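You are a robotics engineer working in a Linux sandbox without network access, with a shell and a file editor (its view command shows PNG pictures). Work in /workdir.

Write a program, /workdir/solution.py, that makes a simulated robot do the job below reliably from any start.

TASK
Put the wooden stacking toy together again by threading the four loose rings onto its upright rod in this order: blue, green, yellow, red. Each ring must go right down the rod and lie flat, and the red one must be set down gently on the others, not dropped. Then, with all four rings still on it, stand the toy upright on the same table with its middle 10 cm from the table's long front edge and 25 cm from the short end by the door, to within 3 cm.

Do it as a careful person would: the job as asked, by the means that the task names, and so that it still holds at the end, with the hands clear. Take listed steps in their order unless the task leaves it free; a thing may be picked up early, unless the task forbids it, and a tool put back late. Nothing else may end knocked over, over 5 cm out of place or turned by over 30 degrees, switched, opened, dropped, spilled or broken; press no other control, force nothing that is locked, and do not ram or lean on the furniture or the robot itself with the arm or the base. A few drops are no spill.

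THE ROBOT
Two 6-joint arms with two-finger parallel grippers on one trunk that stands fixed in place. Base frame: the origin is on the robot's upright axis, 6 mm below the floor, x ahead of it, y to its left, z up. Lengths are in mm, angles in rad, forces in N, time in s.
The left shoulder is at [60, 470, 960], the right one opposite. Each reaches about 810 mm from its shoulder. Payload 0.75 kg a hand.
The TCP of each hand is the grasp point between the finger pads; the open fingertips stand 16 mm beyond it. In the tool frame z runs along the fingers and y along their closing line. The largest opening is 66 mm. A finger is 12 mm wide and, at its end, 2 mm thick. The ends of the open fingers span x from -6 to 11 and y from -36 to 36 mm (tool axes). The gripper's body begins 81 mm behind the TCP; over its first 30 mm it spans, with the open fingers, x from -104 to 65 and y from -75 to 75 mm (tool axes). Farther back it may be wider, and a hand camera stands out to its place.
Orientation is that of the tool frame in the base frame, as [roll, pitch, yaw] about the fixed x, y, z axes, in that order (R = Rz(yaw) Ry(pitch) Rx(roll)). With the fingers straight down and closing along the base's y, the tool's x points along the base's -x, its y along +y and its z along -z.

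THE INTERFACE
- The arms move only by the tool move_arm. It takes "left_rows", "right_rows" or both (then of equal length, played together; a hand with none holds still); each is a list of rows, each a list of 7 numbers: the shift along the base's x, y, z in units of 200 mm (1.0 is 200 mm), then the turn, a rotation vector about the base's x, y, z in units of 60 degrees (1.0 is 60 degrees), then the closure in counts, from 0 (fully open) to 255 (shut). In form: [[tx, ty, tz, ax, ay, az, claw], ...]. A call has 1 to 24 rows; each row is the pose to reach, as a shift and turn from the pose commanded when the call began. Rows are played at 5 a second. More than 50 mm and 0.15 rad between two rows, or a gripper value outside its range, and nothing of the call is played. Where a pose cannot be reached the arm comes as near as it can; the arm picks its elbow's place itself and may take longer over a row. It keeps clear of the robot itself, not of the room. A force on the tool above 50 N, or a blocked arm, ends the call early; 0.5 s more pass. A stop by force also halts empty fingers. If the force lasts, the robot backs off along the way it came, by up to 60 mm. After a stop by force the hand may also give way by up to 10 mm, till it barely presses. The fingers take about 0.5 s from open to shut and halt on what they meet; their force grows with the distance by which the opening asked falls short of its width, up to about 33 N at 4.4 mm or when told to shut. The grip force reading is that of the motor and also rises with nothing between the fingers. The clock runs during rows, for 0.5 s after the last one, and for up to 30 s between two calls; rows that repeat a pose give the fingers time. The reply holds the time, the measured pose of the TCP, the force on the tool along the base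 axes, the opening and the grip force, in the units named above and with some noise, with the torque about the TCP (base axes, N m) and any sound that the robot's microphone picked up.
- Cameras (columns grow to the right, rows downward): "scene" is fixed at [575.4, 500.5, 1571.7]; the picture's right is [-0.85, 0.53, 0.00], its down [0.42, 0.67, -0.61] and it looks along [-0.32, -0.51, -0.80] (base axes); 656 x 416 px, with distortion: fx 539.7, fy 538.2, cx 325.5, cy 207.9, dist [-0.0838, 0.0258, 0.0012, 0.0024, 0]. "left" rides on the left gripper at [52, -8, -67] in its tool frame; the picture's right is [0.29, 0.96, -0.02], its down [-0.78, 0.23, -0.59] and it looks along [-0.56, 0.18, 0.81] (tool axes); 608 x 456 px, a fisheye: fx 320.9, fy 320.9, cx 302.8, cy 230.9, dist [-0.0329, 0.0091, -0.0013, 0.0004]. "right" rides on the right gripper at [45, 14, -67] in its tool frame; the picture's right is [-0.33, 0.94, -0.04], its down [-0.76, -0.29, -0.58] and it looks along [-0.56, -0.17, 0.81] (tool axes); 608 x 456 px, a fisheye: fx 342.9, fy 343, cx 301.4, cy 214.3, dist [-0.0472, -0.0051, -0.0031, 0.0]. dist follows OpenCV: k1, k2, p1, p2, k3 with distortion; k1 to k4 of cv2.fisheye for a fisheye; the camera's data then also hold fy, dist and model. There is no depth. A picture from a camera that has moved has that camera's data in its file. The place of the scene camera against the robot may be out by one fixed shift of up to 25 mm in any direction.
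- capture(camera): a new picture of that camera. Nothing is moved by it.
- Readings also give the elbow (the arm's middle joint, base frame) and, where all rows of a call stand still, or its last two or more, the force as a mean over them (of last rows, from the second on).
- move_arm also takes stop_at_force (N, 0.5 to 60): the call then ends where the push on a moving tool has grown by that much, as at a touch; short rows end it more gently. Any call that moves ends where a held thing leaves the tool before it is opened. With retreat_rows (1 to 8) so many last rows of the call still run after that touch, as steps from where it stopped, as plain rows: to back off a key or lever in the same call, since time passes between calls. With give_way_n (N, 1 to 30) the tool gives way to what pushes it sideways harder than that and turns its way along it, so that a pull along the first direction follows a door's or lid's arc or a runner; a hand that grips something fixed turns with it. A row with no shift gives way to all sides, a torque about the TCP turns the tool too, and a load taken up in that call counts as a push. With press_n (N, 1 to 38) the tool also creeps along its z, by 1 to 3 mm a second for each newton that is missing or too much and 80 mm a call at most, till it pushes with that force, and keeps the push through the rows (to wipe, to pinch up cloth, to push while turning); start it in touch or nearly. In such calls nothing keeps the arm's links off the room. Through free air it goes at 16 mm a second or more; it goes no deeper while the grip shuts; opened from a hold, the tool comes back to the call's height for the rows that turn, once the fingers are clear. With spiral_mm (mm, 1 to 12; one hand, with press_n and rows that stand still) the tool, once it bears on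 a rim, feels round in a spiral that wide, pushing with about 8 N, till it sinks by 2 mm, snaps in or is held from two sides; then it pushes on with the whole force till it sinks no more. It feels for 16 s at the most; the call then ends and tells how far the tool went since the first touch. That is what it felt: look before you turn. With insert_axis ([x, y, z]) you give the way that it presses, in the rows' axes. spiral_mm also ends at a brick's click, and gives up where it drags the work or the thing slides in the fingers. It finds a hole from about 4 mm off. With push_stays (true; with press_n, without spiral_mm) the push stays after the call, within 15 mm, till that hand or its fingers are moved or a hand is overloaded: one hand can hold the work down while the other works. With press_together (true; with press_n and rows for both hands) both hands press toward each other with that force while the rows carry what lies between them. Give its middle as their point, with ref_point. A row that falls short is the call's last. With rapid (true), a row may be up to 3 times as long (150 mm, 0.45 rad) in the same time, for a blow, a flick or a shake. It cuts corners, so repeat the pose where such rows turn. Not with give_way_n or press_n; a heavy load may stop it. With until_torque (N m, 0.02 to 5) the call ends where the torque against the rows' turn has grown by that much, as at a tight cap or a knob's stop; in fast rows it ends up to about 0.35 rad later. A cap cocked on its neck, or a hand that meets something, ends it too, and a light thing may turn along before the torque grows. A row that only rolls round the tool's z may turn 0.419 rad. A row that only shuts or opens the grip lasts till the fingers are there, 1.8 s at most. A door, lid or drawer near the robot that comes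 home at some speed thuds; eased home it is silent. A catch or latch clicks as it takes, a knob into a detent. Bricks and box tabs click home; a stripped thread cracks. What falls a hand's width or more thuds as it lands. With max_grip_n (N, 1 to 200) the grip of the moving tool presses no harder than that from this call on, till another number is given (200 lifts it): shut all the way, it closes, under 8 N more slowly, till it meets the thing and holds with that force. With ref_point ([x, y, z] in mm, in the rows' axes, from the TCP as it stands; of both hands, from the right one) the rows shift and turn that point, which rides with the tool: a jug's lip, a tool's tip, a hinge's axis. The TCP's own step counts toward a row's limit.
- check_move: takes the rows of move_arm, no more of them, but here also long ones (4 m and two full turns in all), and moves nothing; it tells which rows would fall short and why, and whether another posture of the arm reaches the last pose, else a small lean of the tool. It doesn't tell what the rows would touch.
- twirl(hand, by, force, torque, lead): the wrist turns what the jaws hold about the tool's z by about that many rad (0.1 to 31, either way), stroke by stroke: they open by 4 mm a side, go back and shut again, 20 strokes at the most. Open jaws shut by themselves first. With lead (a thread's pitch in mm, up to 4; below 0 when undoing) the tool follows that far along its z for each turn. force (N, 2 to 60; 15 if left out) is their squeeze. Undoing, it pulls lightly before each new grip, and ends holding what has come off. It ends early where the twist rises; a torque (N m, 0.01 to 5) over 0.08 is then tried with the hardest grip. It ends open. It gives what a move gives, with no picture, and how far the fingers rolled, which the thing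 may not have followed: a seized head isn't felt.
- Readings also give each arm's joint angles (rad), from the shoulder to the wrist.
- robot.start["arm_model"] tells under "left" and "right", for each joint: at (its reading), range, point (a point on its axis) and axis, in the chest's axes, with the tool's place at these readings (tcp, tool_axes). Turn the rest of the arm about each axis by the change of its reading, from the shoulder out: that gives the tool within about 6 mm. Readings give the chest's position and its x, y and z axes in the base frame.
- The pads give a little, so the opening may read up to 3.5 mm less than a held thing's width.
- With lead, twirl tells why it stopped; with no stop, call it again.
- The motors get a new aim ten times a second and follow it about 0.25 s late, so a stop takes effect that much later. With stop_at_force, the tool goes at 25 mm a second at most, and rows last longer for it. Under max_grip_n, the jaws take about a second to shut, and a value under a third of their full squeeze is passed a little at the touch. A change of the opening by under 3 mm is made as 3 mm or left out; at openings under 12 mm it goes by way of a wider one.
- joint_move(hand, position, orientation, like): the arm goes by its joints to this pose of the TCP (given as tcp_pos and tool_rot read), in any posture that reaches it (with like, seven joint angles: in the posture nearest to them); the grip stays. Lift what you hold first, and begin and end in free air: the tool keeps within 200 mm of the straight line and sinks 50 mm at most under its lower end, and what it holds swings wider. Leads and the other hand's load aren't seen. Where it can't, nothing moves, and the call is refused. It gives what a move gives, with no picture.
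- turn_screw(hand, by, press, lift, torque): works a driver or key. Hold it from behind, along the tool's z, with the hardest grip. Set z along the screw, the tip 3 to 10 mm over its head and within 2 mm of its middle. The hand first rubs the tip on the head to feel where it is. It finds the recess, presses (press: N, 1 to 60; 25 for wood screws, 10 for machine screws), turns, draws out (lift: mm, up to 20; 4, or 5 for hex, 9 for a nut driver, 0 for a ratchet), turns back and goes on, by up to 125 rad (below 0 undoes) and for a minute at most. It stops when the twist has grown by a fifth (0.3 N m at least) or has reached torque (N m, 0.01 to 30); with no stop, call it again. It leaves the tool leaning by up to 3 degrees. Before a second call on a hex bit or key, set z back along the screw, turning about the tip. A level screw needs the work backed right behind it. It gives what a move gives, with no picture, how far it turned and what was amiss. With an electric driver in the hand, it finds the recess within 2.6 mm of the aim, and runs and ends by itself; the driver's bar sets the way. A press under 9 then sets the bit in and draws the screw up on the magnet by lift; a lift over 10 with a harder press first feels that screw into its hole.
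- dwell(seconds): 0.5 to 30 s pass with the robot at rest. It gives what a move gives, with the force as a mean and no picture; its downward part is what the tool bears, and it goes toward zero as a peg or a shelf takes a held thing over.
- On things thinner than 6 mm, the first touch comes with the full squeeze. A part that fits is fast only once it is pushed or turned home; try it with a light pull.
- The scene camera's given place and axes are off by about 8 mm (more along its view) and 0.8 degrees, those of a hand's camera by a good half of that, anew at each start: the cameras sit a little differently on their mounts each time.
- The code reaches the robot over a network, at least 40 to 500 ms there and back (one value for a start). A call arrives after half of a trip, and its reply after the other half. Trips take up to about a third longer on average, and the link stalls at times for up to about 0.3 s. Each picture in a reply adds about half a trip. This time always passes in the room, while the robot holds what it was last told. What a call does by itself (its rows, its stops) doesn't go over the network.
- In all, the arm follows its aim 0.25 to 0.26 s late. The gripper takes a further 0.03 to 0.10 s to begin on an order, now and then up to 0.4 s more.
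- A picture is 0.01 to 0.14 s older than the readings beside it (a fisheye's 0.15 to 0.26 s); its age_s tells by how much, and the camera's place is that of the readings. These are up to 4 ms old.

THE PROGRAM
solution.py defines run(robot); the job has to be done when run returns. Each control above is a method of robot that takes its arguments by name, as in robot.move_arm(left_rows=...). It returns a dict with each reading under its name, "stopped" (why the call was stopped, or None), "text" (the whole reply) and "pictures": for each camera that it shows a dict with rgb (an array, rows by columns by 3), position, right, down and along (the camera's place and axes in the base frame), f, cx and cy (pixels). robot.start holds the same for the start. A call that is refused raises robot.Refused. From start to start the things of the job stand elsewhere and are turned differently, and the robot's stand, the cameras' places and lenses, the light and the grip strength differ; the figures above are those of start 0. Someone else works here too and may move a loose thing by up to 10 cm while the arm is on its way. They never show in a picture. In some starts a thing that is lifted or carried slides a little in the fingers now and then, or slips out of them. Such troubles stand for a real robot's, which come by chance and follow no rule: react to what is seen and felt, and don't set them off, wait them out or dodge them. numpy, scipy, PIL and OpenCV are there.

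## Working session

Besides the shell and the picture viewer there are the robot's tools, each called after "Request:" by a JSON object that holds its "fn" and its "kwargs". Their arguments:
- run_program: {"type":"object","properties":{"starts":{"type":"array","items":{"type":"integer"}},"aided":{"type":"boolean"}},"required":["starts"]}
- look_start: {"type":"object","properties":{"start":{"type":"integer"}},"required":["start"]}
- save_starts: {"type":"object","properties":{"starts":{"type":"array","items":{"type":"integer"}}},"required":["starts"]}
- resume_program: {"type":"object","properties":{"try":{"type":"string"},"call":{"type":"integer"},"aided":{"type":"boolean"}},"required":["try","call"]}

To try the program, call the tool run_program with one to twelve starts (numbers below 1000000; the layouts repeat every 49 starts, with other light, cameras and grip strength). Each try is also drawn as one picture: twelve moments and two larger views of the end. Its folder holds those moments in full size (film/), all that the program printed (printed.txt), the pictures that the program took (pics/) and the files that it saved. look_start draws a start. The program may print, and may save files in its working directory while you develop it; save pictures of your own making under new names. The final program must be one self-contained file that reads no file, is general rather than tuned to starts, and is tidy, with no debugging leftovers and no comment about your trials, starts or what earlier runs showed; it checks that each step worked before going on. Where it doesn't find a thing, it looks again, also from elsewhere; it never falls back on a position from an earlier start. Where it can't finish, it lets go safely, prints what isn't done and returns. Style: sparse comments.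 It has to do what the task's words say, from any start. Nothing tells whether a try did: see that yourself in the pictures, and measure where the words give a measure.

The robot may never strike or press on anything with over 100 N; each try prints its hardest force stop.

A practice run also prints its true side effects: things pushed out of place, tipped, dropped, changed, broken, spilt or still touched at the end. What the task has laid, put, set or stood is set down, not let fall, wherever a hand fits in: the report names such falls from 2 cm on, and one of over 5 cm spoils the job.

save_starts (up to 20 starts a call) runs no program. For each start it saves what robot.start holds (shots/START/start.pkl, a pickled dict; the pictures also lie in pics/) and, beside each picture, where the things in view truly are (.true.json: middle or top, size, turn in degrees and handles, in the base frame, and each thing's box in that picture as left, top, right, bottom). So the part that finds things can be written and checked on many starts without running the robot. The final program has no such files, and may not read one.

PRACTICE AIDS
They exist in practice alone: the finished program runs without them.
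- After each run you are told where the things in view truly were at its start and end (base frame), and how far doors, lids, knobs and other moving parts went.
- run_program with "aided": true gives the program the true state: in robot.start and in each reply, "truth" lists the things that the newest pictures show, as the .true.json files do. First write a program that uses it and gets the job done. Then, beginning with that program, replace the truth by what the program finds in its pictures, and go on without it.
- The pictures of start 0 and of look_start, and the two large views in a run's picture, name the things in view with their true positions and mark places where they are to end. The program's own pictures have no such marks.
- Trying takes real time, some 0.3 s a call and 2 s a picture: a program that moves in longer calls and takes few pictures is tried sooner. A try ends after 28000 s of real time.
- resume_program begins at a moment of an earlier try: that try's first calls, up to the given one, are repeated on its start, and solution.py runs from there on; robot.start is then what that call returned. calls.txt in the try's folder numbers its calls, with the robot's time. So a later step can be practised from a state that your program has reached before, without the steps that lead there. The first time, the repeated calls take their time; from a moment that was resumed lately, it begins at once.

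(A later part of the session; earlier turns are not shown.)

```bash
cd /workdir && ls . dev runs && cat dev/p1_base.py dev/p2_arm.py
```

```text
.:
dev
pics
runs
shots
solution.py
start0

dev:
a1.py
a2.py
a3.py
a4.py
a5.py
a6.py
a7.py
common.py
exp1.py
exp2.py
exp3.py
exp4.py
exp_base.py
kin.py
m_left0.png
m_left1.png
m_left2.png
m_left3.png
m_right0.png
m_right1.png
m_right2.png
m_right3.png
m_scene0.png
m_scene1.png
m_scene2.png
m_scene3.png
mont.py
p1_base.py
p2_arm.py
p3_view.py
poses.pkl
rec.py
t_scene.py
vis0.py
z.png

runs:
002_start1
005_start0
006_start0
007_start0
007_start8
007_start9
008_start0
"""Thread the four rings onto the stacking toy, then stand the toy at its place on the table."""
import itertools
import time

import cv2
import numpy as np
from scipy.spatial.transform import Rotation

ORDER = ("blue", "green", "yellow", "red")
GOAL = np.array([250.0, 100.0])  # from the short end, from the front edge
UP = np.array([0.0, 0.0, 1.0])

# Proportions of the toy in mm; its actual width and height scales are measured.
RADIUS = {"blue": 52.0, "green": 45.7, "yellow": 39.7, "red": 27.5, "toy": 56.0}
THICK, RIM, HOLE, HOLE_RIM = 21.0, 9.3, 13.2, 2.0
BASE_TOP, ROD, ROD_TOP, ROD_RIM = 12.5, 8.7, 131.0, 2.5

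TIP = np.array([3.0, 0.0, 16.8])  # middle of the fingertips in the tool frame
JOINTS = [0, 1, 3, 4, 5, 6]


class Trouble(Exception):
    """A step did not work out."""


def unit(v):
    return v / (np.linalg.norm(v, axis=-1, keepdims=True) + 1e-12)


def turn(rotvec):
    return cv2.Rodrigues(np.asarray(rotvec, float))[0]


def rotvec_of(R):
    return Rotation.from_matrix(R).as_rotvec()


def heading(angle):
    return np.stack([np.cos(angle), np.sin(angle), np.zeros_like(angle, float)], -1)


def bearing(v):
    return np.arctan2(v[1], v[0])


def apart(a, b):
    return np.linalg.norm((np.asarray(a) - b)[..., :2], axis=-1)


def at_height(p, z):
    return np.array([p[0], p[1], z])


def around(n):
    return heading(np.linspace(0, 2 * np.pi, n, endpoint=False))


def disc(centre, radius, step):
    t = np.arange(-(radius // step), radius // step + 1) * step
    grid = np.stack(np.meshgrid(t, t, [0.0]), -1).reshape(-1, 3)
    return centre + grid[apart(grid, 0) <= radius]


def pointing(azimuth, tilt):
    """Tool axes with the fingers down, swung by tilt toward the azimuth, closing across it."""
    d = heading(azimuth)
    z = d * np.sin(tilt) - UP * np.cos(tilt)
    x = -d * np.cos(tilt) - UP * np.sin(tilt)
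    return np.column_stack([x, np.cross(z, x), z])


class Arm:
    """One arm. Poses are true ones: the readings plus the joint offsets found by the cameras."""

    def __init__(self, robot, side):
        self.robot, self.side = robot, side
        model = robot.start["arm_model"][side]
        chest = np.round(robot.start["chest position"])
        self.zero = np.array(model["at"])[JOINTS]
        self.limits = np.array(model["range"])[JOINTS]
        self.points = np.array(model["point"])[JOINTS] + chest
        self.axes = unit(np.array(model["axis"])[JOINTS])
        self.tcp = np.array(model["tcp"]) + chest
        self.tool = Rotation.from_matrix(np.array(model["tool_axes"]).T).as_matrix()
        self.shoulder = self.points[1]
        self.hand_length = np.linalg.norm(self.tcp - self.points[4])
        self.offsets = np.zeros(6)
        self.sense = np.zeros(6)
        self.trim = np.zeros((2, 6))
        self.load = 0.0
        self.claw = 0.0
        self.synced = False
        self.read(robot.start)
        self.command = self.fk(self.q)[:2]

    def read(self, reply):
        self.q = np.array(reply[f"{self.side}_joint angles"])[JOINTS]
        self.width = reply[f"{self.side}_gripper_width"]

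    @property
    def pose(self):
        return self.fk(self.q + self.offsets)[:2]

    def fk(self, q):
        R, t, points, axes = np.eye(3), np.zeros(3), [], []
        for point, axis, angle in zip(self.points, self.axes, q - self.zero):
            points.append(R @ point + t)
            axes.append(R @ axis)
            R = R @ turn(axis * angle)
            t = points[-1] - R @ point
        return R @ self.tcp + t, R @ self.tool, np.array(points), np.array(axes)

    def ik(self, p, R, q):
        q = np.array(q, float)
        for _ in range(60):
            at, axes_now, points, axes = self.fk(q)
            error = np.r_[p - at, 200 * rotvec_of(R @ axes_now.T)]
            if np.abs(error).max() < 0.01:
                break
            J = np.vstack([np.cross(axes, at - points).T, 200 * axes.T])
            step = np.linalg.solve(J.T @ J + 4 * np.eye(6), J.T @ error)
            q += step * min(1.0, 0.25 / np.abs(step).max())
            q[2] = max(q[2], 0.1)
        return q

    def lag(self, q):
        """How far each joint rests from its command: sag under gravity, and friction."""
        p, R, points, axes = self.fk(q)
        masses = [(points[2], 0.8, 1), (points[4], 0.5, 2), (p - 100 * R[:, 2], 0.8, 4), (p, self.load, 4)]
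        torque = sum(-9.81e-3 * kg * np.cross(axes, at - points)[:, 2] * (np.arange(6) <= last)
                     for at, kg, last in masses)
        sag = torque * [0, 3.1, 1.8, 5.8, 6.5, 0]
        friction = np.array([3.2, 2.5 * abs(torque[1]), 7.5, 3.3, 4.8, 3.9])
        return (sag - self.sense * friction) / 1000 + self.trim[(self.sense > 0) * 1, np.arange(6)]
```

```bash
cd /workdir && cat dev/p3_view.py dev/t_scene.py dev/common.py dev/rec.py dev/mont.py
```

```text
def facing(points, along, eye, outward):
    """Normals of an edge as seen from the eye."""
    n = unit(np.cross(along, points - eye))
    return n * np.sign((n * outward).sum(-1, keepdims=True))


def drum_outline(eye, radius, rim, low, high, spokes):
    """Silhouette (points, normals) of an upright cylinder with rounded rims."""
    hub = spokes * (radius - rim)
    out = ((eye - hub) * spokes).sum(-1)
    hub = hub + UP * np.where(out > rim, low + rim, high - rim)[:, None]
    rise = eye[2] - hub[:, 2]
    slope = np.arctan2(rise, out) - np.arccos(np.minimum(rim / np.hypot(out, rise), 1))
    normals = spokes * np.cos(slope)[:, None] + UP * np.sin(slope)[:, None]
    return hub + rim * normals, normals


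def ring_outline(colour, eye, n=48):
    spokes = around(n // 3)
    hub = spokes * (HOLE + HOLE_RIM) + UP * (THICK - HOLE_RIM)
    slope = np.minimum(np.arctan2(eye[2] - hub[:, 2], ((eye - hub) * spokes).sum(-1)) + np.pi / 2, np.pi)
    hole = hub + HOLE_RIM * (spokes * np.cos(slope)[:, None] + UP * np.sin(slope)[:, None])
    points, normals = drum_outline(eye, RADIUS[colour], RIM, 0, THICK, around(n))
    return np.vstack([points, hole]), np.vstack([normals, facing(hole, np.cross(UP, spokes), eye, -spokes)])


def toy_outline(rings, eye):
    half = np.arccos(min(ROD / (apart(eye, 0) + 1e-6), 1))
    far = heading(bearing(eye) + np.linspace(half + 0.2, 2 * np.pi - half - 0.2, 12))
    parts = [drum_outline(eye, ROD, ROD_RIM, ROD_TOP - 2 * ROD_RIM, ROD_TOP, far)]
    heights = np.linspace(BASE_TOP + rings * THICK + 5, ROD_TOP - 4, 12)[:, None]
    for side in heading(bearing(eye) + np.array([-half, half])):
        parts.append((ROD * side + UP * heights, side + 0 * heights))
    if not rings:
        parts.append(drum_outline(eye, RADIUS["toy"], 2.0, 4.0, BASE_TOP, around(36)))
    return [np.vstack(p) for p in zip(*parts)]


def finger_corners(back, width, side):
    """Corners of a finger's section, that far behind its tip, in the tool frame."""
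    return np.array([[x, side * (width / 2 + y), TIP[2] - back]
                     for x in (-1.95 - 0.353 * back, 7.92 + 0.204 * back)
                     for y in (0.096 * back, 1.87 + 0.424 * back)])


def finger_outline(width, eye):
    points, normals = [], []
    for side in (-1, 1):
        tip, root = finger_corners(0, width, side), finger_corners(28, width, side)
        middle = (tip.mean(0) + root.mean(0)) / 2
        for a, b, n in ((tip[0], root[0], 10), (tip[0], tip[2], 5), (tip[3], root[3], 10)):
            points.append(a + (b - a) * np.linspace(0.12, 0.88, n)[:, None])
            normals.append(facing(points[-1], b - a, eye, points[-1] - middle))
    return np.vstack(points), np.vstack(normals)


def tint(rgb, colour):
    """How strongly pixels show a colour, whatever their brightness."""
    r, g, b = np.moveaxis(rgb, -1, 0)
    bright = np.maximum(np.maximum(r, g), b) + 25
    if colour == "finger":
        return -0.3 * np.log(bright)
    if colour == "blue":
        return np.maximum(np.minimum(b - r, 3 * (b - g)), 0) / bright
    if colour == "green":
        return np.maximum(np.minimum(g - r, 2 * (g - b)), 0) / bright
    if colour == "yellow":
        return np.maximum(np.minimum(r, g) - b - 0.5 * np.abs(r - g), 0) / bright
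    return np.maximum(r - g - 0.5 * np.maximum(g - b, 0), 0) / bright


def sample(image, uv):
    flat = uv.reshape(-1, 2).astype(np.float32)
    padded = np.resize(flat, (len(flat) // 1000 + 1, 1000, 2))
    values = cv2.remap(image, padded, None, cv2.INTER_LINEAR)
    return values.reshape(-1, *image.shape[2:])[:len(flat)].reshape(uv.shape[:-1] + image.shape[2:])


class View:
    """One picture with its lens and its pose p, R."""

    def __init__(self, name, picture):
        self.name = name
        self.rgb = cv2.GaussianBlur(np.asarray(picture["rgb"], np.float32), (0, 0), 0.7)
        axes = np.column_stack([picture["right"], picture["down"], picture["along"]])
        self.told = np.array(picture["position"], float), Rotation.from_matrix(axes).as_matrix()
        self.p, self.R = self.told
        self.f = np.array([picture["f"], picture.get("fy", picture["f"])])
        self.centre = np.array([picture["cx"], picture["cy"]])
        self.dist = np.r_[picture.get("dist", []), np.zeros(5)]
        self.fisheye = picture.get("model") == "fisheye"
        self.clear = np.zeros(self.rgb.shape[:2], np.uint8)
        self.clear[4:-4, 4:-4] = 1
        if self.fisheye:
            black = cv2.erode((self.rgb.max(-1) < 6).astype(np.uint8), np.ones((5, 5)))
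            self.clear[cv2.dilate(black, np.ones((17, 17))) > 0] = 0
        self.marks = []
        self.nudge = np.zeros(7)  # small pose error of this picture alone, and its edge bias

    def pixels(self, points):
        x, y, z = np.moveaxis(((points - self.p) @ self.R).astype(np.float32), -1, 0)
        k = self.dist.astype(np.float32)
        if self.fisheye:
            r = np.hypot(x, y) + 1e-6
            t = np.minimum(np.arctan2(r, z), 1.45)
            gain = t * (1 + t * t * (k[0] + t * t * (k[1] + t * t * (k[2] + t * t * k[3])))) / r
            u, v = x * gain, y * gain
        else:
            x, y = x / np.maximum(z, 1), y / np.maximum(z, 1)
            r2 = np.minimum(x * x + y * y, 1.2)
            gain = 1 + r2 * (k[0] + r2 * (k[1] + r2 * k[4]))
            u = x * gain + 2 * k[2] * x * y + k[3] * (r2 + 2 * x * x)
            v = y * gain + k[2] * (r2 + 2 * y * y) + 2 * k[3] * x * y
        return np.clip(np.stack([u, v], -1) * self.f + self.centre, -3000, 3000)

    def cover(self, points):
        hull = cv2.convexHull(self.pixels(points).astype(np.int32))
        cv2.fillConvexPoly(self.clear, hull, 0)
        cv2.polylines(self.clear, [hull], True, 0, 7)

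    def shows(self, points, solids=()):
        """Which points are in the open: not behind a finger or an upright (foot, radius, height) cylinder."""
        seen = sample(self.clear, self.pixels(points)) > 0
        ray = self.p - points
        for foot, radius, height in solids:
            last = np.clip((foot[2] + height - points[..., 2]) / ray[..., 2], 0, 1)
            t = ((foot - points) * ray)[..., :2].sum(-1) / ((ray[..., :2] ** 2).sum(-1) + 1e-9)
            seen &= (apart(points + ray * np.clip(t, 0, last)[..., None], foot) > radius) | (last == 0)
        return seen

    def contrast(self, colour, points, normals, margin):
        field = tint(self.rgb, colour)
        inner, outer = (sample(field, self.pixels(points + s * margin * normals)) for s in (-1, 1))
        return np.clip((inner - outer) / 0.14, -0.5, 1)

    def alignment(self, points, normals, blur):
        """From 1 where the picture has an edge along the outline to -1 where it has one across."""
        smooth = cv2.GaussianBlur(self.rgb, (0, 0), 0.7)
        gx, gy = (cv2.Sobel(smooth, -1, *d, scale=0.125) for d in ((1, 0), (0, 1)))
        xx, yy, xy = (cv2.GaussianBlur(g.sum(-1), (0, 0), blur) for g in (gx * gx, gy * gy, gx * gy))
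        field = np.dstack([xx - yy, 2 * xy]) / (xx + yy + 6)[..., None]
        uv = self.pixels(points)
        u, v = np.moveaxis(unit(self.pixels(points + normals) - uv), -1, 0)
        return (sample(field, uv) * np.stack([u * u - v * v, 2 * u * v], -1)).sum(-1)

    def edges(self, points, normals, span, colour=None):
        """Seek the edge within span pixels of each point; gives its plane through the camera, and which were found."""
        steps = np.arange(-span - 2, span + 2.01, 0.5)
        rays = unit(points - self.p)
        strip = sample(self.rgb, self.pixels(self.p + 500 * (rays[:, None] + normals[:, None] * steps[:, None] / self.f[0])))
        power = np.linalg.norm(strip[:, 5:-3] - strip[:, 3:-5], axis=-1)
        if colour:
            shade = tint(strip, colour)
            power *= np.clip(3 * (shade[:, :-8] - shade[:, 8:]), 0, 1)
        best = np.clip(power.argmax(1), 1, power.shape[1] - 2)
        a, b, c = (power[np.arange(len(best)), best + k] for k in (-1, 0, 1))
        shift = steps[best + 4] + 0.25 * np.clip((a - c) / (a - 2 * b + c - 1e-6), -1, 1)
        hits = unit(rays + normals * shift[:, None] / self.f[0])
        planes = unit(normals - hits * (hits * normals).sum(-1, keepdims=True)) @ self.R * self.f[0]
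        return planes, (b > 2.5) & (b >= a) & (b >= c)

    def misfit(self, points, planes):
        """Pixels from the points to their edges, and the gradient of that by the points."""
        rays = points - self.p
        slope = planes @ self.R.T / np.linalg.norm(rays, axis=1, keepdims=True)
        return (slope * rays).sum(1), slope

    def fit(self, outline, foot, axes, scale, slack, colour=None, solids=(), first=5.0):
        """Fit a thing's pose to its edges. Slack is how far its place (mm) and axes (rad) may be off."""
        change = np.zeros(6)
        per_mm = self.f[0] / np.linalg.norm(foot - self.p)
        for span in np.round(np.geomspace(max(first * per_mm, 2), 2, 5)):
            R = turn(change[3:]) @ axes
            local, normals = outline((self.p - foot - change[:3]) @ R / scale)
            points = foot + change[:3] + local * scale @ R.T
            seen = self.shows(points, solids)
            planes, found = self.edges(points, normals @ R.T, span, colour)
            local, planes = local[seen & found], planes[seen & found]
            for _ in range(4):
                spokes = local * scale @ (turn(change[3:]) @ axes).T
                error, slope = self.misfit(foot + change[:3] + spokes, planes)
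                J = np.hstack([slope, np.cross(spokes, slope)])
                weighted = J.T / (1 + (3 * error / span) ** 2)
                prior = np.diag(1 / np.square(slack))
                change -= np.linalg.solve(weighted @ J + prior, weighted @ error + prior @ change)
        good = np.abs(error) < 1.0 + 0.15 * per_mm
        return Sighting(foot + change[:3], turn(change[3:]) @ axes, local[good], planes[good],
                        seen.mean(), good.sum() / max(seen.sum(), 1))


class Sighting:
    """A fitted pose with the edges that support it, the part of the outline in view and the part of that matched."""

    def __init__(self, foot, axes, local, planes, seen, matched):
        self.foot, self.axes, self.local, self.planes = foot, axes, local, planes
        self.seen, self.matched = seen, matched


from common import *
exec(open('p1_base.py').read()+open('p2_arm.py').read()+open('p3_view.py').read())
np.set_printoptions(precision=0,suppress=True)
for s in range(49):
    st,T=load(s); v=View('scene',st['pictures']['scene']); o=f'{s:2d}'; t0=time.time()
    for c in ORDER:
        true=np.array(T[c+' ring']['centre']); cen=np.array([430,-60,745.]); G=disc(cen,560,4); G=G[(G[:,0]>170)&(G[:,0]<750)]
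        P,N=ring_outline(c,v.p-cen,18); P=G[:,None]+P*1.02
        sc=(v.contrast(c,P,N,5)*v.shows(P)).mean(1); b=G[sc.argmax()]
        o+=f' | {c[0]} {sc.max():.2f}/{sc[apart(G,b)>40].max():.2f} {apart(b,true):3.0f}'
    print(o,f'{time.time()-t0:.1f}')
import json, pickle, numpy as np, os
def load(s):
    st=pickle.load(open(f'/workdir/shots/{s}/start.pkl','rb'))
    T={}
    for c in ('scene','left','right'):
        for t in json.load(open(f'/workdir/shots/{s}/pics/000_{c}.true.json'))['things']:
            T.setdefault(t['name'],t)
    return st,T
def table_frame(T):
    t=T['press table']; a=np.radians(t['yaw']); u=np.array([np.cos(a),np.sin(a)]); v=np.array([-u[1],u[0]])
    c=np.array(t['top'][:2])-u*t['size'][0]/2-v*t['size'][1]/2
    return c,u,v,t['top'][2]
import glob, cv2
def calls(run):
    out=[]
    for f in sorted(glob.glob(f'/workdir/runs/{run}*/call_*.pkl')):
        n,kw,d=pickle.load(open(f,'rb'))
        for p in d['pictures'].values(): p['rgb']=cv2.imdecode(p['rgb'],1)
        out.append((n,kw,d))
    return out


import pickle as _pk, time as _tm
class _Rec:
    def __init__(s, robot):
        s._r = robot; s.start = robot.start; s.Refused = robot.Refused; s.n = 0; s.t0 = _tm.time()
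        s._save('start', {}, robot.start)
    def _save(s, name, kw, r):
        d = {k: v for k, v in r.items() if k != 'pictures'}
        d['pictures'] = {}
        for c, p in (r.get('pictures') or {}).items():
            q = dict(p); q['rgb'] = cv2.imencode('.png', np.asarray(p['rgb']))[1]; d['pictures'][c] = q
        _pk.dump((name, kw, d), open(f'call_{s.n:03d}.pkl', 'wb')); s.n += 1
    def __getattr__(s, name):
        f = getattr(s._r, name)
        def g(**kw):
            t = _tm.time()
            r = f(**kw)
            s.last = r
            if r.get('stopped'): print(f'  [{s.n}] {name} stopped={r.get("stopped")}')
            s._save(name, kw, r)
            return r
        return g
_run = run
def run(robot):
    _run(_Rec(robot))
import sys,cv2,numpy as np
def mont(files,out,cols=3,w=500):
    ims=[]
    for f in files:
        im=cv2.imread(f) if isinstance(f,str) else f
        im=cv2.resize(im,(w,int(w*0.75)),interpolation=cv2.INTER_AREA)
        if isinstance(f,str): cv2.putText(im,f.split('/')[-1][:-4],(5,18),0,0.6,(0,255,0),2)
        ims.append(im)
    while len(ims)%cols: ims.append(ims[0]*0)
    cv2.imwrite(out,np.vstack([np.hstack(ims[i:i+cols]) for i in range(0,len(ims),cols)]))
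if __name__=='__main__':
    mont(sys.argv[3:],'/workdir/dev/z.png',int(sys.argv[1]),int(sys.argv[2]))
```

```bash
cd /workdir && cat dev/exp4.py
```

```text
import numpy as np
from scipy.spatial.transform import Rotation as Rot
import cv2
def rotv(w): return cv2.Rodrigues(np.asarray(w,float))[0]
def logr(R): return Rot.from_matrix(R).as_rotvec()
J6=[0,1,3,4,5,6]
class Chain:
    def __init__(s,start,n):
        m=start['arm_model'][n]; o=np.array([0,0,960.])
        s.at=np.array(m['at'])[J6]; s.pt=np.array(m['point'])[J6]+o; ax=np.array(m['axis'])[J6]; s.ax=ax/np.linalg.norm(ax,axis=1)[:,None]
        s.p0=np.array(m['tcp'])+o; s.R0=Rot.from_matrix(np.array(m['tool_axes']).T).as_matrix(); s.lim=np.array(m['range'])[J6]
    def fk(s,q,full=False):
        R=np.eye(3);t=np.zeros(3);P=[];A=[]
        for i in range(6):
            P.append(R@s.pt[i]+t);A.append(R@s.ax[i])
            Ri=rotv(s.ax[i]*(q[i]-s.at[i])); t=t+R@(s.pt[i]-Ri@s.pt[i]); R=R@Ri
        p=R@s.p0+t
        return (p,R@s.R0,np.array(P),np.array(A)) if full else (p,R@s.R0)
    def ik(s,p,R,q):
        q=np.array(q,float)
        for _ in range(50):
            a,B,P,A=s.fk(q,True); e=np.r_[p-a,200*logr(R@B.T)]
            if np.abs(e).max()<1e-3: break
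            J=np.vstack([np.cross(A,a-P).T,200*A.T]); d=np.linalg.solve(J.T@J+np.eye(6),J.T@e); q+=d*min(1,0.3/np.abs(d).max())
        return q
import time
np.set_printoptions(precision=1, suppress=True, linewidth=200)
Z=np.array([0,0,1.])
def unit(v): return np.asarray(v,float)/np.linalg.norm(v)
def hv(a): return np.array([np.cos(a),np.sin(a),0.])
def down(az,tilt=0):
    d=hv(az); z=-Z*np.cos(tilt)+d*np.sin(tilt); x=-d*np.cos(tilt)-Z*np.sin(tilt); return np.column_stack([x,np.cross(z,x),z])
class Arm(Chain):
    def __init__(s,robot,n,offs):
        super().__init__(robot.start,n); s.r=robot; s.n=n; s.offs=np.radians(offs); s.upd(robot.start); s.claw=0; s.dir=np.zeros(6); s.bias=np.zeros((2,6))
    def upd(s,r): s.last=r; s.q=np.array(r[s.n+'_joint angles'])[J6]; s.p,s.R=s.fk(s.q+s.offs)
    def lag(s,q,d):
        p,R,P,A=s.fk(q,True); M=[(P[2],0.8,1),(P[4],0.5,2),(p-R[:,2]*100,0.8,4)]
        t=np.array([sum(-m*np.cross(A[j],X-P[j])[2]*9.81e-3 for X,m,k in M if j<=k) for j in range(6)])
        return (t*[0,3.1,1.8,5.8,6.5,0]-d*([3.2,0,7.5,3.3,4.8,3.9]+np.abs(t)*[0,2.5,0,0,0,0]))/1000+s.bias[(d>0)*1,np.arange(6)]
    def jm(s,p,R):
        s.cp,s.cR=s.fk(s.ik(p,R,s.q+s.offs)-s.offs); q0=s.q
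        s.upd(s.r.joint_move(hand=s.n,position=s.cp.tolist(),orientation=Rot.from_matrix(s.cR).as_euler('xyz').tolist())); s.dir=np.sign(s.q-q0)
    def row(s,p,R): return [*((p-s.cp)/200).tolist(),*(logr(R@s.cR.T)*3/np.pi).tolist(),s.claw]
    def grip(s,w,**kw):
        s.claw=float(np.clip(255*(1-w/66),0,255)); s.upd(s.r.move_arm(**{s.n+'_rows':[s.row(s.cp,s.cR)]*3},**kw)); print('grip',s.last[s.n+'_gripper_width'],s.last[s.n+'_gripper_force'],[l for l in s.last['text'].split('\n') if not l.startswith(('left_','right_','chest','time'))])
    def go(s,p,R,step=20,**kw):
        w=logr(R@s.R.T); n=max(1,int(np.ceil(max(np.linalg.norm(p-s.p)/step,np.linalg.norm(w)/0.09)))); q=s.q+s.offs; cmds=[]; q0=s.q
        for k in range(1,n+1):
            q2=s.ik(s.p+(p-s.p)*k/n,rotv(w*k/n)@s.R,q); s.dir=np.where(np.abs(q2-q)>7e-4,np.sign(q2-q),s.dir)
            if k==1: cmds.append(q-s.offs-s.lag(q,s.dir))
            q=q2; cmds.append(q-s.offs-s.lag(q,s.dir))
        cmds.append(cmds[-1])
        for i in range(0,len(cmds),24):
            P=[s.fk(c) for c in cmds[i:i+24]]; s.upd(s.r.move_arm(**{s.n+'_rows':[s.row(*x) for x in P]},**kw)); s.cp,s.cR=P[-1]
        e=s.q+s.offs-q; s.bias[(s.dir>0)*1,np.arange(6)]+=0.8*e*((np.abs(s.q-q0)>0.002)|(e*s.dir<0))
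        print('go',p,'err',s.p-p,np.degrees(logr(s.R@R.T)),'F',s.last[s.n+'_force'],s.last[s.n+'_gripper_width'],[l for l in s.last['text'].split('\n') if not l.startswith(('left_','right_','chest','time','left joints'))])
def truth(r): return {x['name'].split()[0]:x for x in r['truth']}
def run(robot):
    A=Arm(robot,'left',[1.05,0.35,-0.3,-2.7,-0.4,1.1]); B=Arm(robot,'right',[0]*6)
    T=truth(robot.start); zt=737.
    def look():
        time.sleep(.3)
        for c in ('left','right'): T.update(truth(robot.capture(camera=c)))
        print('   ',{k:(T[k]['centre'],T[k]['tilt']) for k in (col,'stacking')})
    B.jm(np.array([290,-20,960.]),down(1.2,0.7))
    A.jm(A.p,A.R)
    for col,Ro,tilt,depth in (('blue',51,0,14),('green',45,0.45,13)):
        c=np.array(T[col]['centre']); az=np.arctan2(c[1]-470,c[0]-60); R=down(az,tilt); wall=Ro-12
        tip=np.array([c[0],c[1],zt+21-depth])-R[:,1]*(Ro+12)/2; p=tip-R@[2.5,0,16]
        A.go(np.r_[p[:2],zt+220],R); A.grip(wall+13); A.go(p-R[:,2]*35,R); A.go(p-R[:,2]*25,R,4); look()
        A.go(p,R,4); look(); A.go(p,R,4); A.grip(0); look()
        A.go(p+Z*30,R,8); look()
        A.go(p+Z*160,R); look()
        rel=A.R.T@(np.array(T[col]['centre'])-A.p); print('rel',rel)
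        toy=np.array(T['stacking']['centre']); toy[2]=zt+131+10.5; R=down(np.arctan2(toy[1]-470,toy[0]-60),tilt)
        A.go(toy+Z*25+R[:,1]*70-R@rel,R); look()
        toy[:2]=T['stacking']['centre'][:2]
        A.go(toy+Z*20-R@rel,R); A.go(toy+Z*6-R@rel,R,4); look()
        toy[:2]+=np.array(T['stacking']['centre'][:2])-T[col]['centre'][:2]
        A.go(toy+Z*4-R@rel,R,4); look()
        A.go(toy-Z*8-R@rel,R,3); look()
        A.go(toy-Z*12-R@rel,R,3); look()
        A.grip(A.last['left_gripper_width']+6); look()
        A.go(A.p+Z*50,R,10); look()
```

View /workdir/start0/pics/000_scene.png

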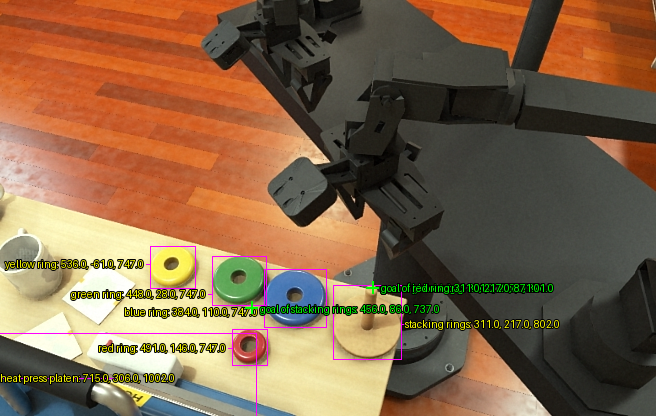

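```bash
cd /workdir && ls runs/008_start0 | head -80; ls runs/008_start0/pics | head -60; cat dev/exp3.py; cat runs/007_start8/calls.txt | head -90
```

```text
call_000.pkl
call_001.pkl
call_002.pkl
call_003.pkl
call_004.pkl
call_005.pkl
call_006.pkl
call_007.pkl
call_008.pkl
call_009.pkl
call_010.pkl
call_011.pkl
call_012.pkl
call_013.pkl
call_014.pkl
call_015.pkl
call_016.pkl
call_017.pkl
call_018.pkl
call_019.pkl
call_020.pkl
call_021.pkl
call_022.pkl
call_023.pkl
call_024.pkl
call_025.pkl
call_026.pkl
call_027.pkl
call_028.pkl
call_029.pkl
call_030.pkl
call_031.pkl
call_032.pkl
call_033.pkl
call_034.pkl
call_035.pkl
call_036.pkl
call_037.pkl
call_038.pkl
call_039.pkl
call_040.pkl
call_041.pkl
call_042.pkl
call_043.pkl
call_044.pkl
call_045.pkl
call_046.pkl
call_047.pkl
call_048.pkl
call_049.pkl
call_050.pkl
call_051.pkl
call_052.pkl
call_053.pkl
call_054.pkl
call_055.pkl
call_056.pkl
call_057.pkl
call_058.pkl
call_059.pkl
call_060.pkl
call_061.pkl
call_062.pkl
call_063.pkl
call_064.pkl
call_065.pkl
call_066.pkl
call_067.pkl
call_068.pkl
call_069.pkl
call_070.pkl
call_071.pkl
call_072.pkl
call_073.pkl
call_074.pkl
call_075.pkl
call_076.pkl
call_077.pkl
call_078.pkl
call_079.pkl
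000_left.json
000_left.png
000_right.json
000_right.png
000_scene.json
000_scene.png
009_left.json
009_left.png
010_right.json
010_right.png
012_left.json
012_left.png
014_right.json
014_right.png
017_left.json
017_left.png
018_right.json
018_right.png
021_left.json
021_left.png
022_right.json
022_right.png
025_left.json
025_left.png
026_right.json
026_right.png
028_left.json
028_left.png
030_right.json
030_right.png
034_left.json
034_left.png
035_right.json
035_right.png
037_left.json
037_left.png
038_right.json
038_right.png
041_left.json
041_left.png
042_right.json
042_right.png
044_left.json
044_left.png
045_right.json
045_right.png
048_left.json
048_left.png
049_right.json
049_right.png
051_left.json
051_left.png
052_right.json
052_right.png
060_left.json
060_left.png
061_right.json
061_right.png
063_left.json
063_left.png
def run(robot):
    Arm.show=lambda s:None
    T=truth(robot.start); toy=np.array(T['stacking rings']['centre']); zt=T['stacking rings']['foot_top_z'][0]; toy[2]=zt
    cen={c:np.array(T[c+' ring']['centre']) for c in ('blue','green','yellow','red')}
    n='left' if cen['blue'][1]>-80 else 'right'; o='right' if n=='left' else 'left'
    A=Arm(robot,n); B=Arm(robot,o)
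    B.jm([300,-470 if o=='right' else 470,1120],down(np.pi))
    A.jm(A.p,down(np.pi))
    rng=np.random.default_rng(int(zt))
    sh=np.array([60,470 if n=='left' else -470,0])
    mid=(cen['blue']+cen['green']+cen['red']+toy)/4; mid[2]=zt
    back=np.arctan2(*(sh-mid)[1::-1])%(2*np.pi)
    for i in range(14):
        az=back+rng.uniform(-1.3,1.3); p=mid+[rng.uniform(-60,60),rng.uniform(-60,60),rng.uniform(180,260)]
        R=down(az,rng.uniform(0,0.5))
        A.go(p,R); robot.capture(camera=n)
        for k in range(2):
            p=p+rng.uniform(-25,25,3); p[2]=max(p[2],zt+180); R=Rot.from_rotvec(rng.uniform(-.08,.08,3)).as_matrix()@R
            A.go(p,R,step=10,hold=1)
        robot.capture(camera=n)
    for w in (66,50,35,20,10):
        A.go(width=w,hold=2); robot.capture(camera=n)
1 2.2 s joint_move
2 3.0 s joint_move
3 5.3 s move_arm
4 5.4 s capture
5 6.8 s move_arm
6 8.3 s move_arm
7 8.4 s capture
8 11.2 s move_arm
9 11.2 s capture
10 12.6 s move_arm
11 14.2 s move_arm
12 14.2 s capture
13 15.4 s move_arm
14 15.5 s capture
15 16.9 s move_arm
16 18.2 s move_arm
17 18.3 s capture
18 19.5 s move_arm
19 19.5 s capture
20 20.7 s move_arm
21 22.1 s move_arm
22 22.1 s capture
23 26.4 s move_arm
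24 26.4 s capture
25 27.6 s move_arm
26 29.0 s move_arm
27 29.0 s capture
28 31.3 s move_arm
29 31.4 s capture
30 32.8 s move_arm
31 34.1 s move_arm
32 34.2 s capture
33 36.4 s move_arm
34 36.4 s capture
35 37.8 s move_arm
36 39.2 s move_arm
37 39.2 s capture
38 40.4 s move_arm
39 40.5 s capture
40 41.9 s move_arm
41 42.8 s move_arm
42 42.9 s capture
43 45.7 s move_arm
44 45.7 s capture
45 46.9 s move_arm
46 47.9 s move_arm
47 48.0 s capture
48 50.0 s move_arm
49 50.0 s capture
50 51.4 s move_arm
51 52.4 s move_arm
52 52.4 s capture
53 54.0 s move_arm
54 54.0 s capture
55 55.4 s move_arm
56 56.8 s move_arm
57 56.9 s capture
58 57.9 s move_arm
59 57.9 s capture
60 59.5 s move_arm
61 61.1 s move_arm
62 61.1 s capture
63 62.5 s move_arm
64 62.6 s capture
65 64.0 s move_arm
66 65.1 s move_arm
67 65.2 s capture
68 67.8 s move_arm
69 67.8 s capture
70 69.2 s move_arm
71 70.6 s move_arm
72 70.6 s capture
73 71.8 s move_arm
74 71.9 s capture
75 73.3 s move_arm
76 73.3 s capture
77 74.8 s move_arm
78 74.8 s capture
79 76.0 s move_arm
80 76.0 s capture
81 77.5 s move_arm
82 77.5 s capture
```

```bash
cd /workdir/dev && python3 mont.py 3 520 ../runs/007_start0/pics/004_left.png ../runs/007_start8/pics/009_left.png ../runs/007_start9/pics/014_right.png ../runs/008_start0/pics/012_left.png ../runs/008_start0/pics/034_left.png ../runs/008_start0/pics/037_left.png ../runs/008_start0/pics/041_left.png ../runs/008_start0/pics/042_right.png ../runs/008_start0/pics/051_left.png
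```

```text
[ WARN:0@0.006] global loadsave.cpp:275 findDecoder imread_('../runs/007_start0/pics/004_left.png'): can't open/read file: check file path/integrity
Traceback (most recent call last):
  File "/workdir/dev/mont.py", line 12, in <module>
    mont(sys.argv[3:],'/workdir/dev/z.png',int(sys.argv[1]),int(sys.argv[2]))
    ~~~~^^^^^^^^^^^^^^^^^^^^^^^^^^^^^^^^^^^^^^^^^^^^^^^^^^^^^^^^^^^^^^^^^^^^^
  File "/workdir/dev/mont.py", line 6, in mont
    im=cv2.resize(im,(w,int(w*0.75)),interpolation=cv2.INTER_AREA)
cv2.error: OpenCV(4.12.0) /io/opencv/modules/imgproc/src/resize.cpp:4208: error: (-215:Assertion failed) !ssize.empty() in function 'resize'
```

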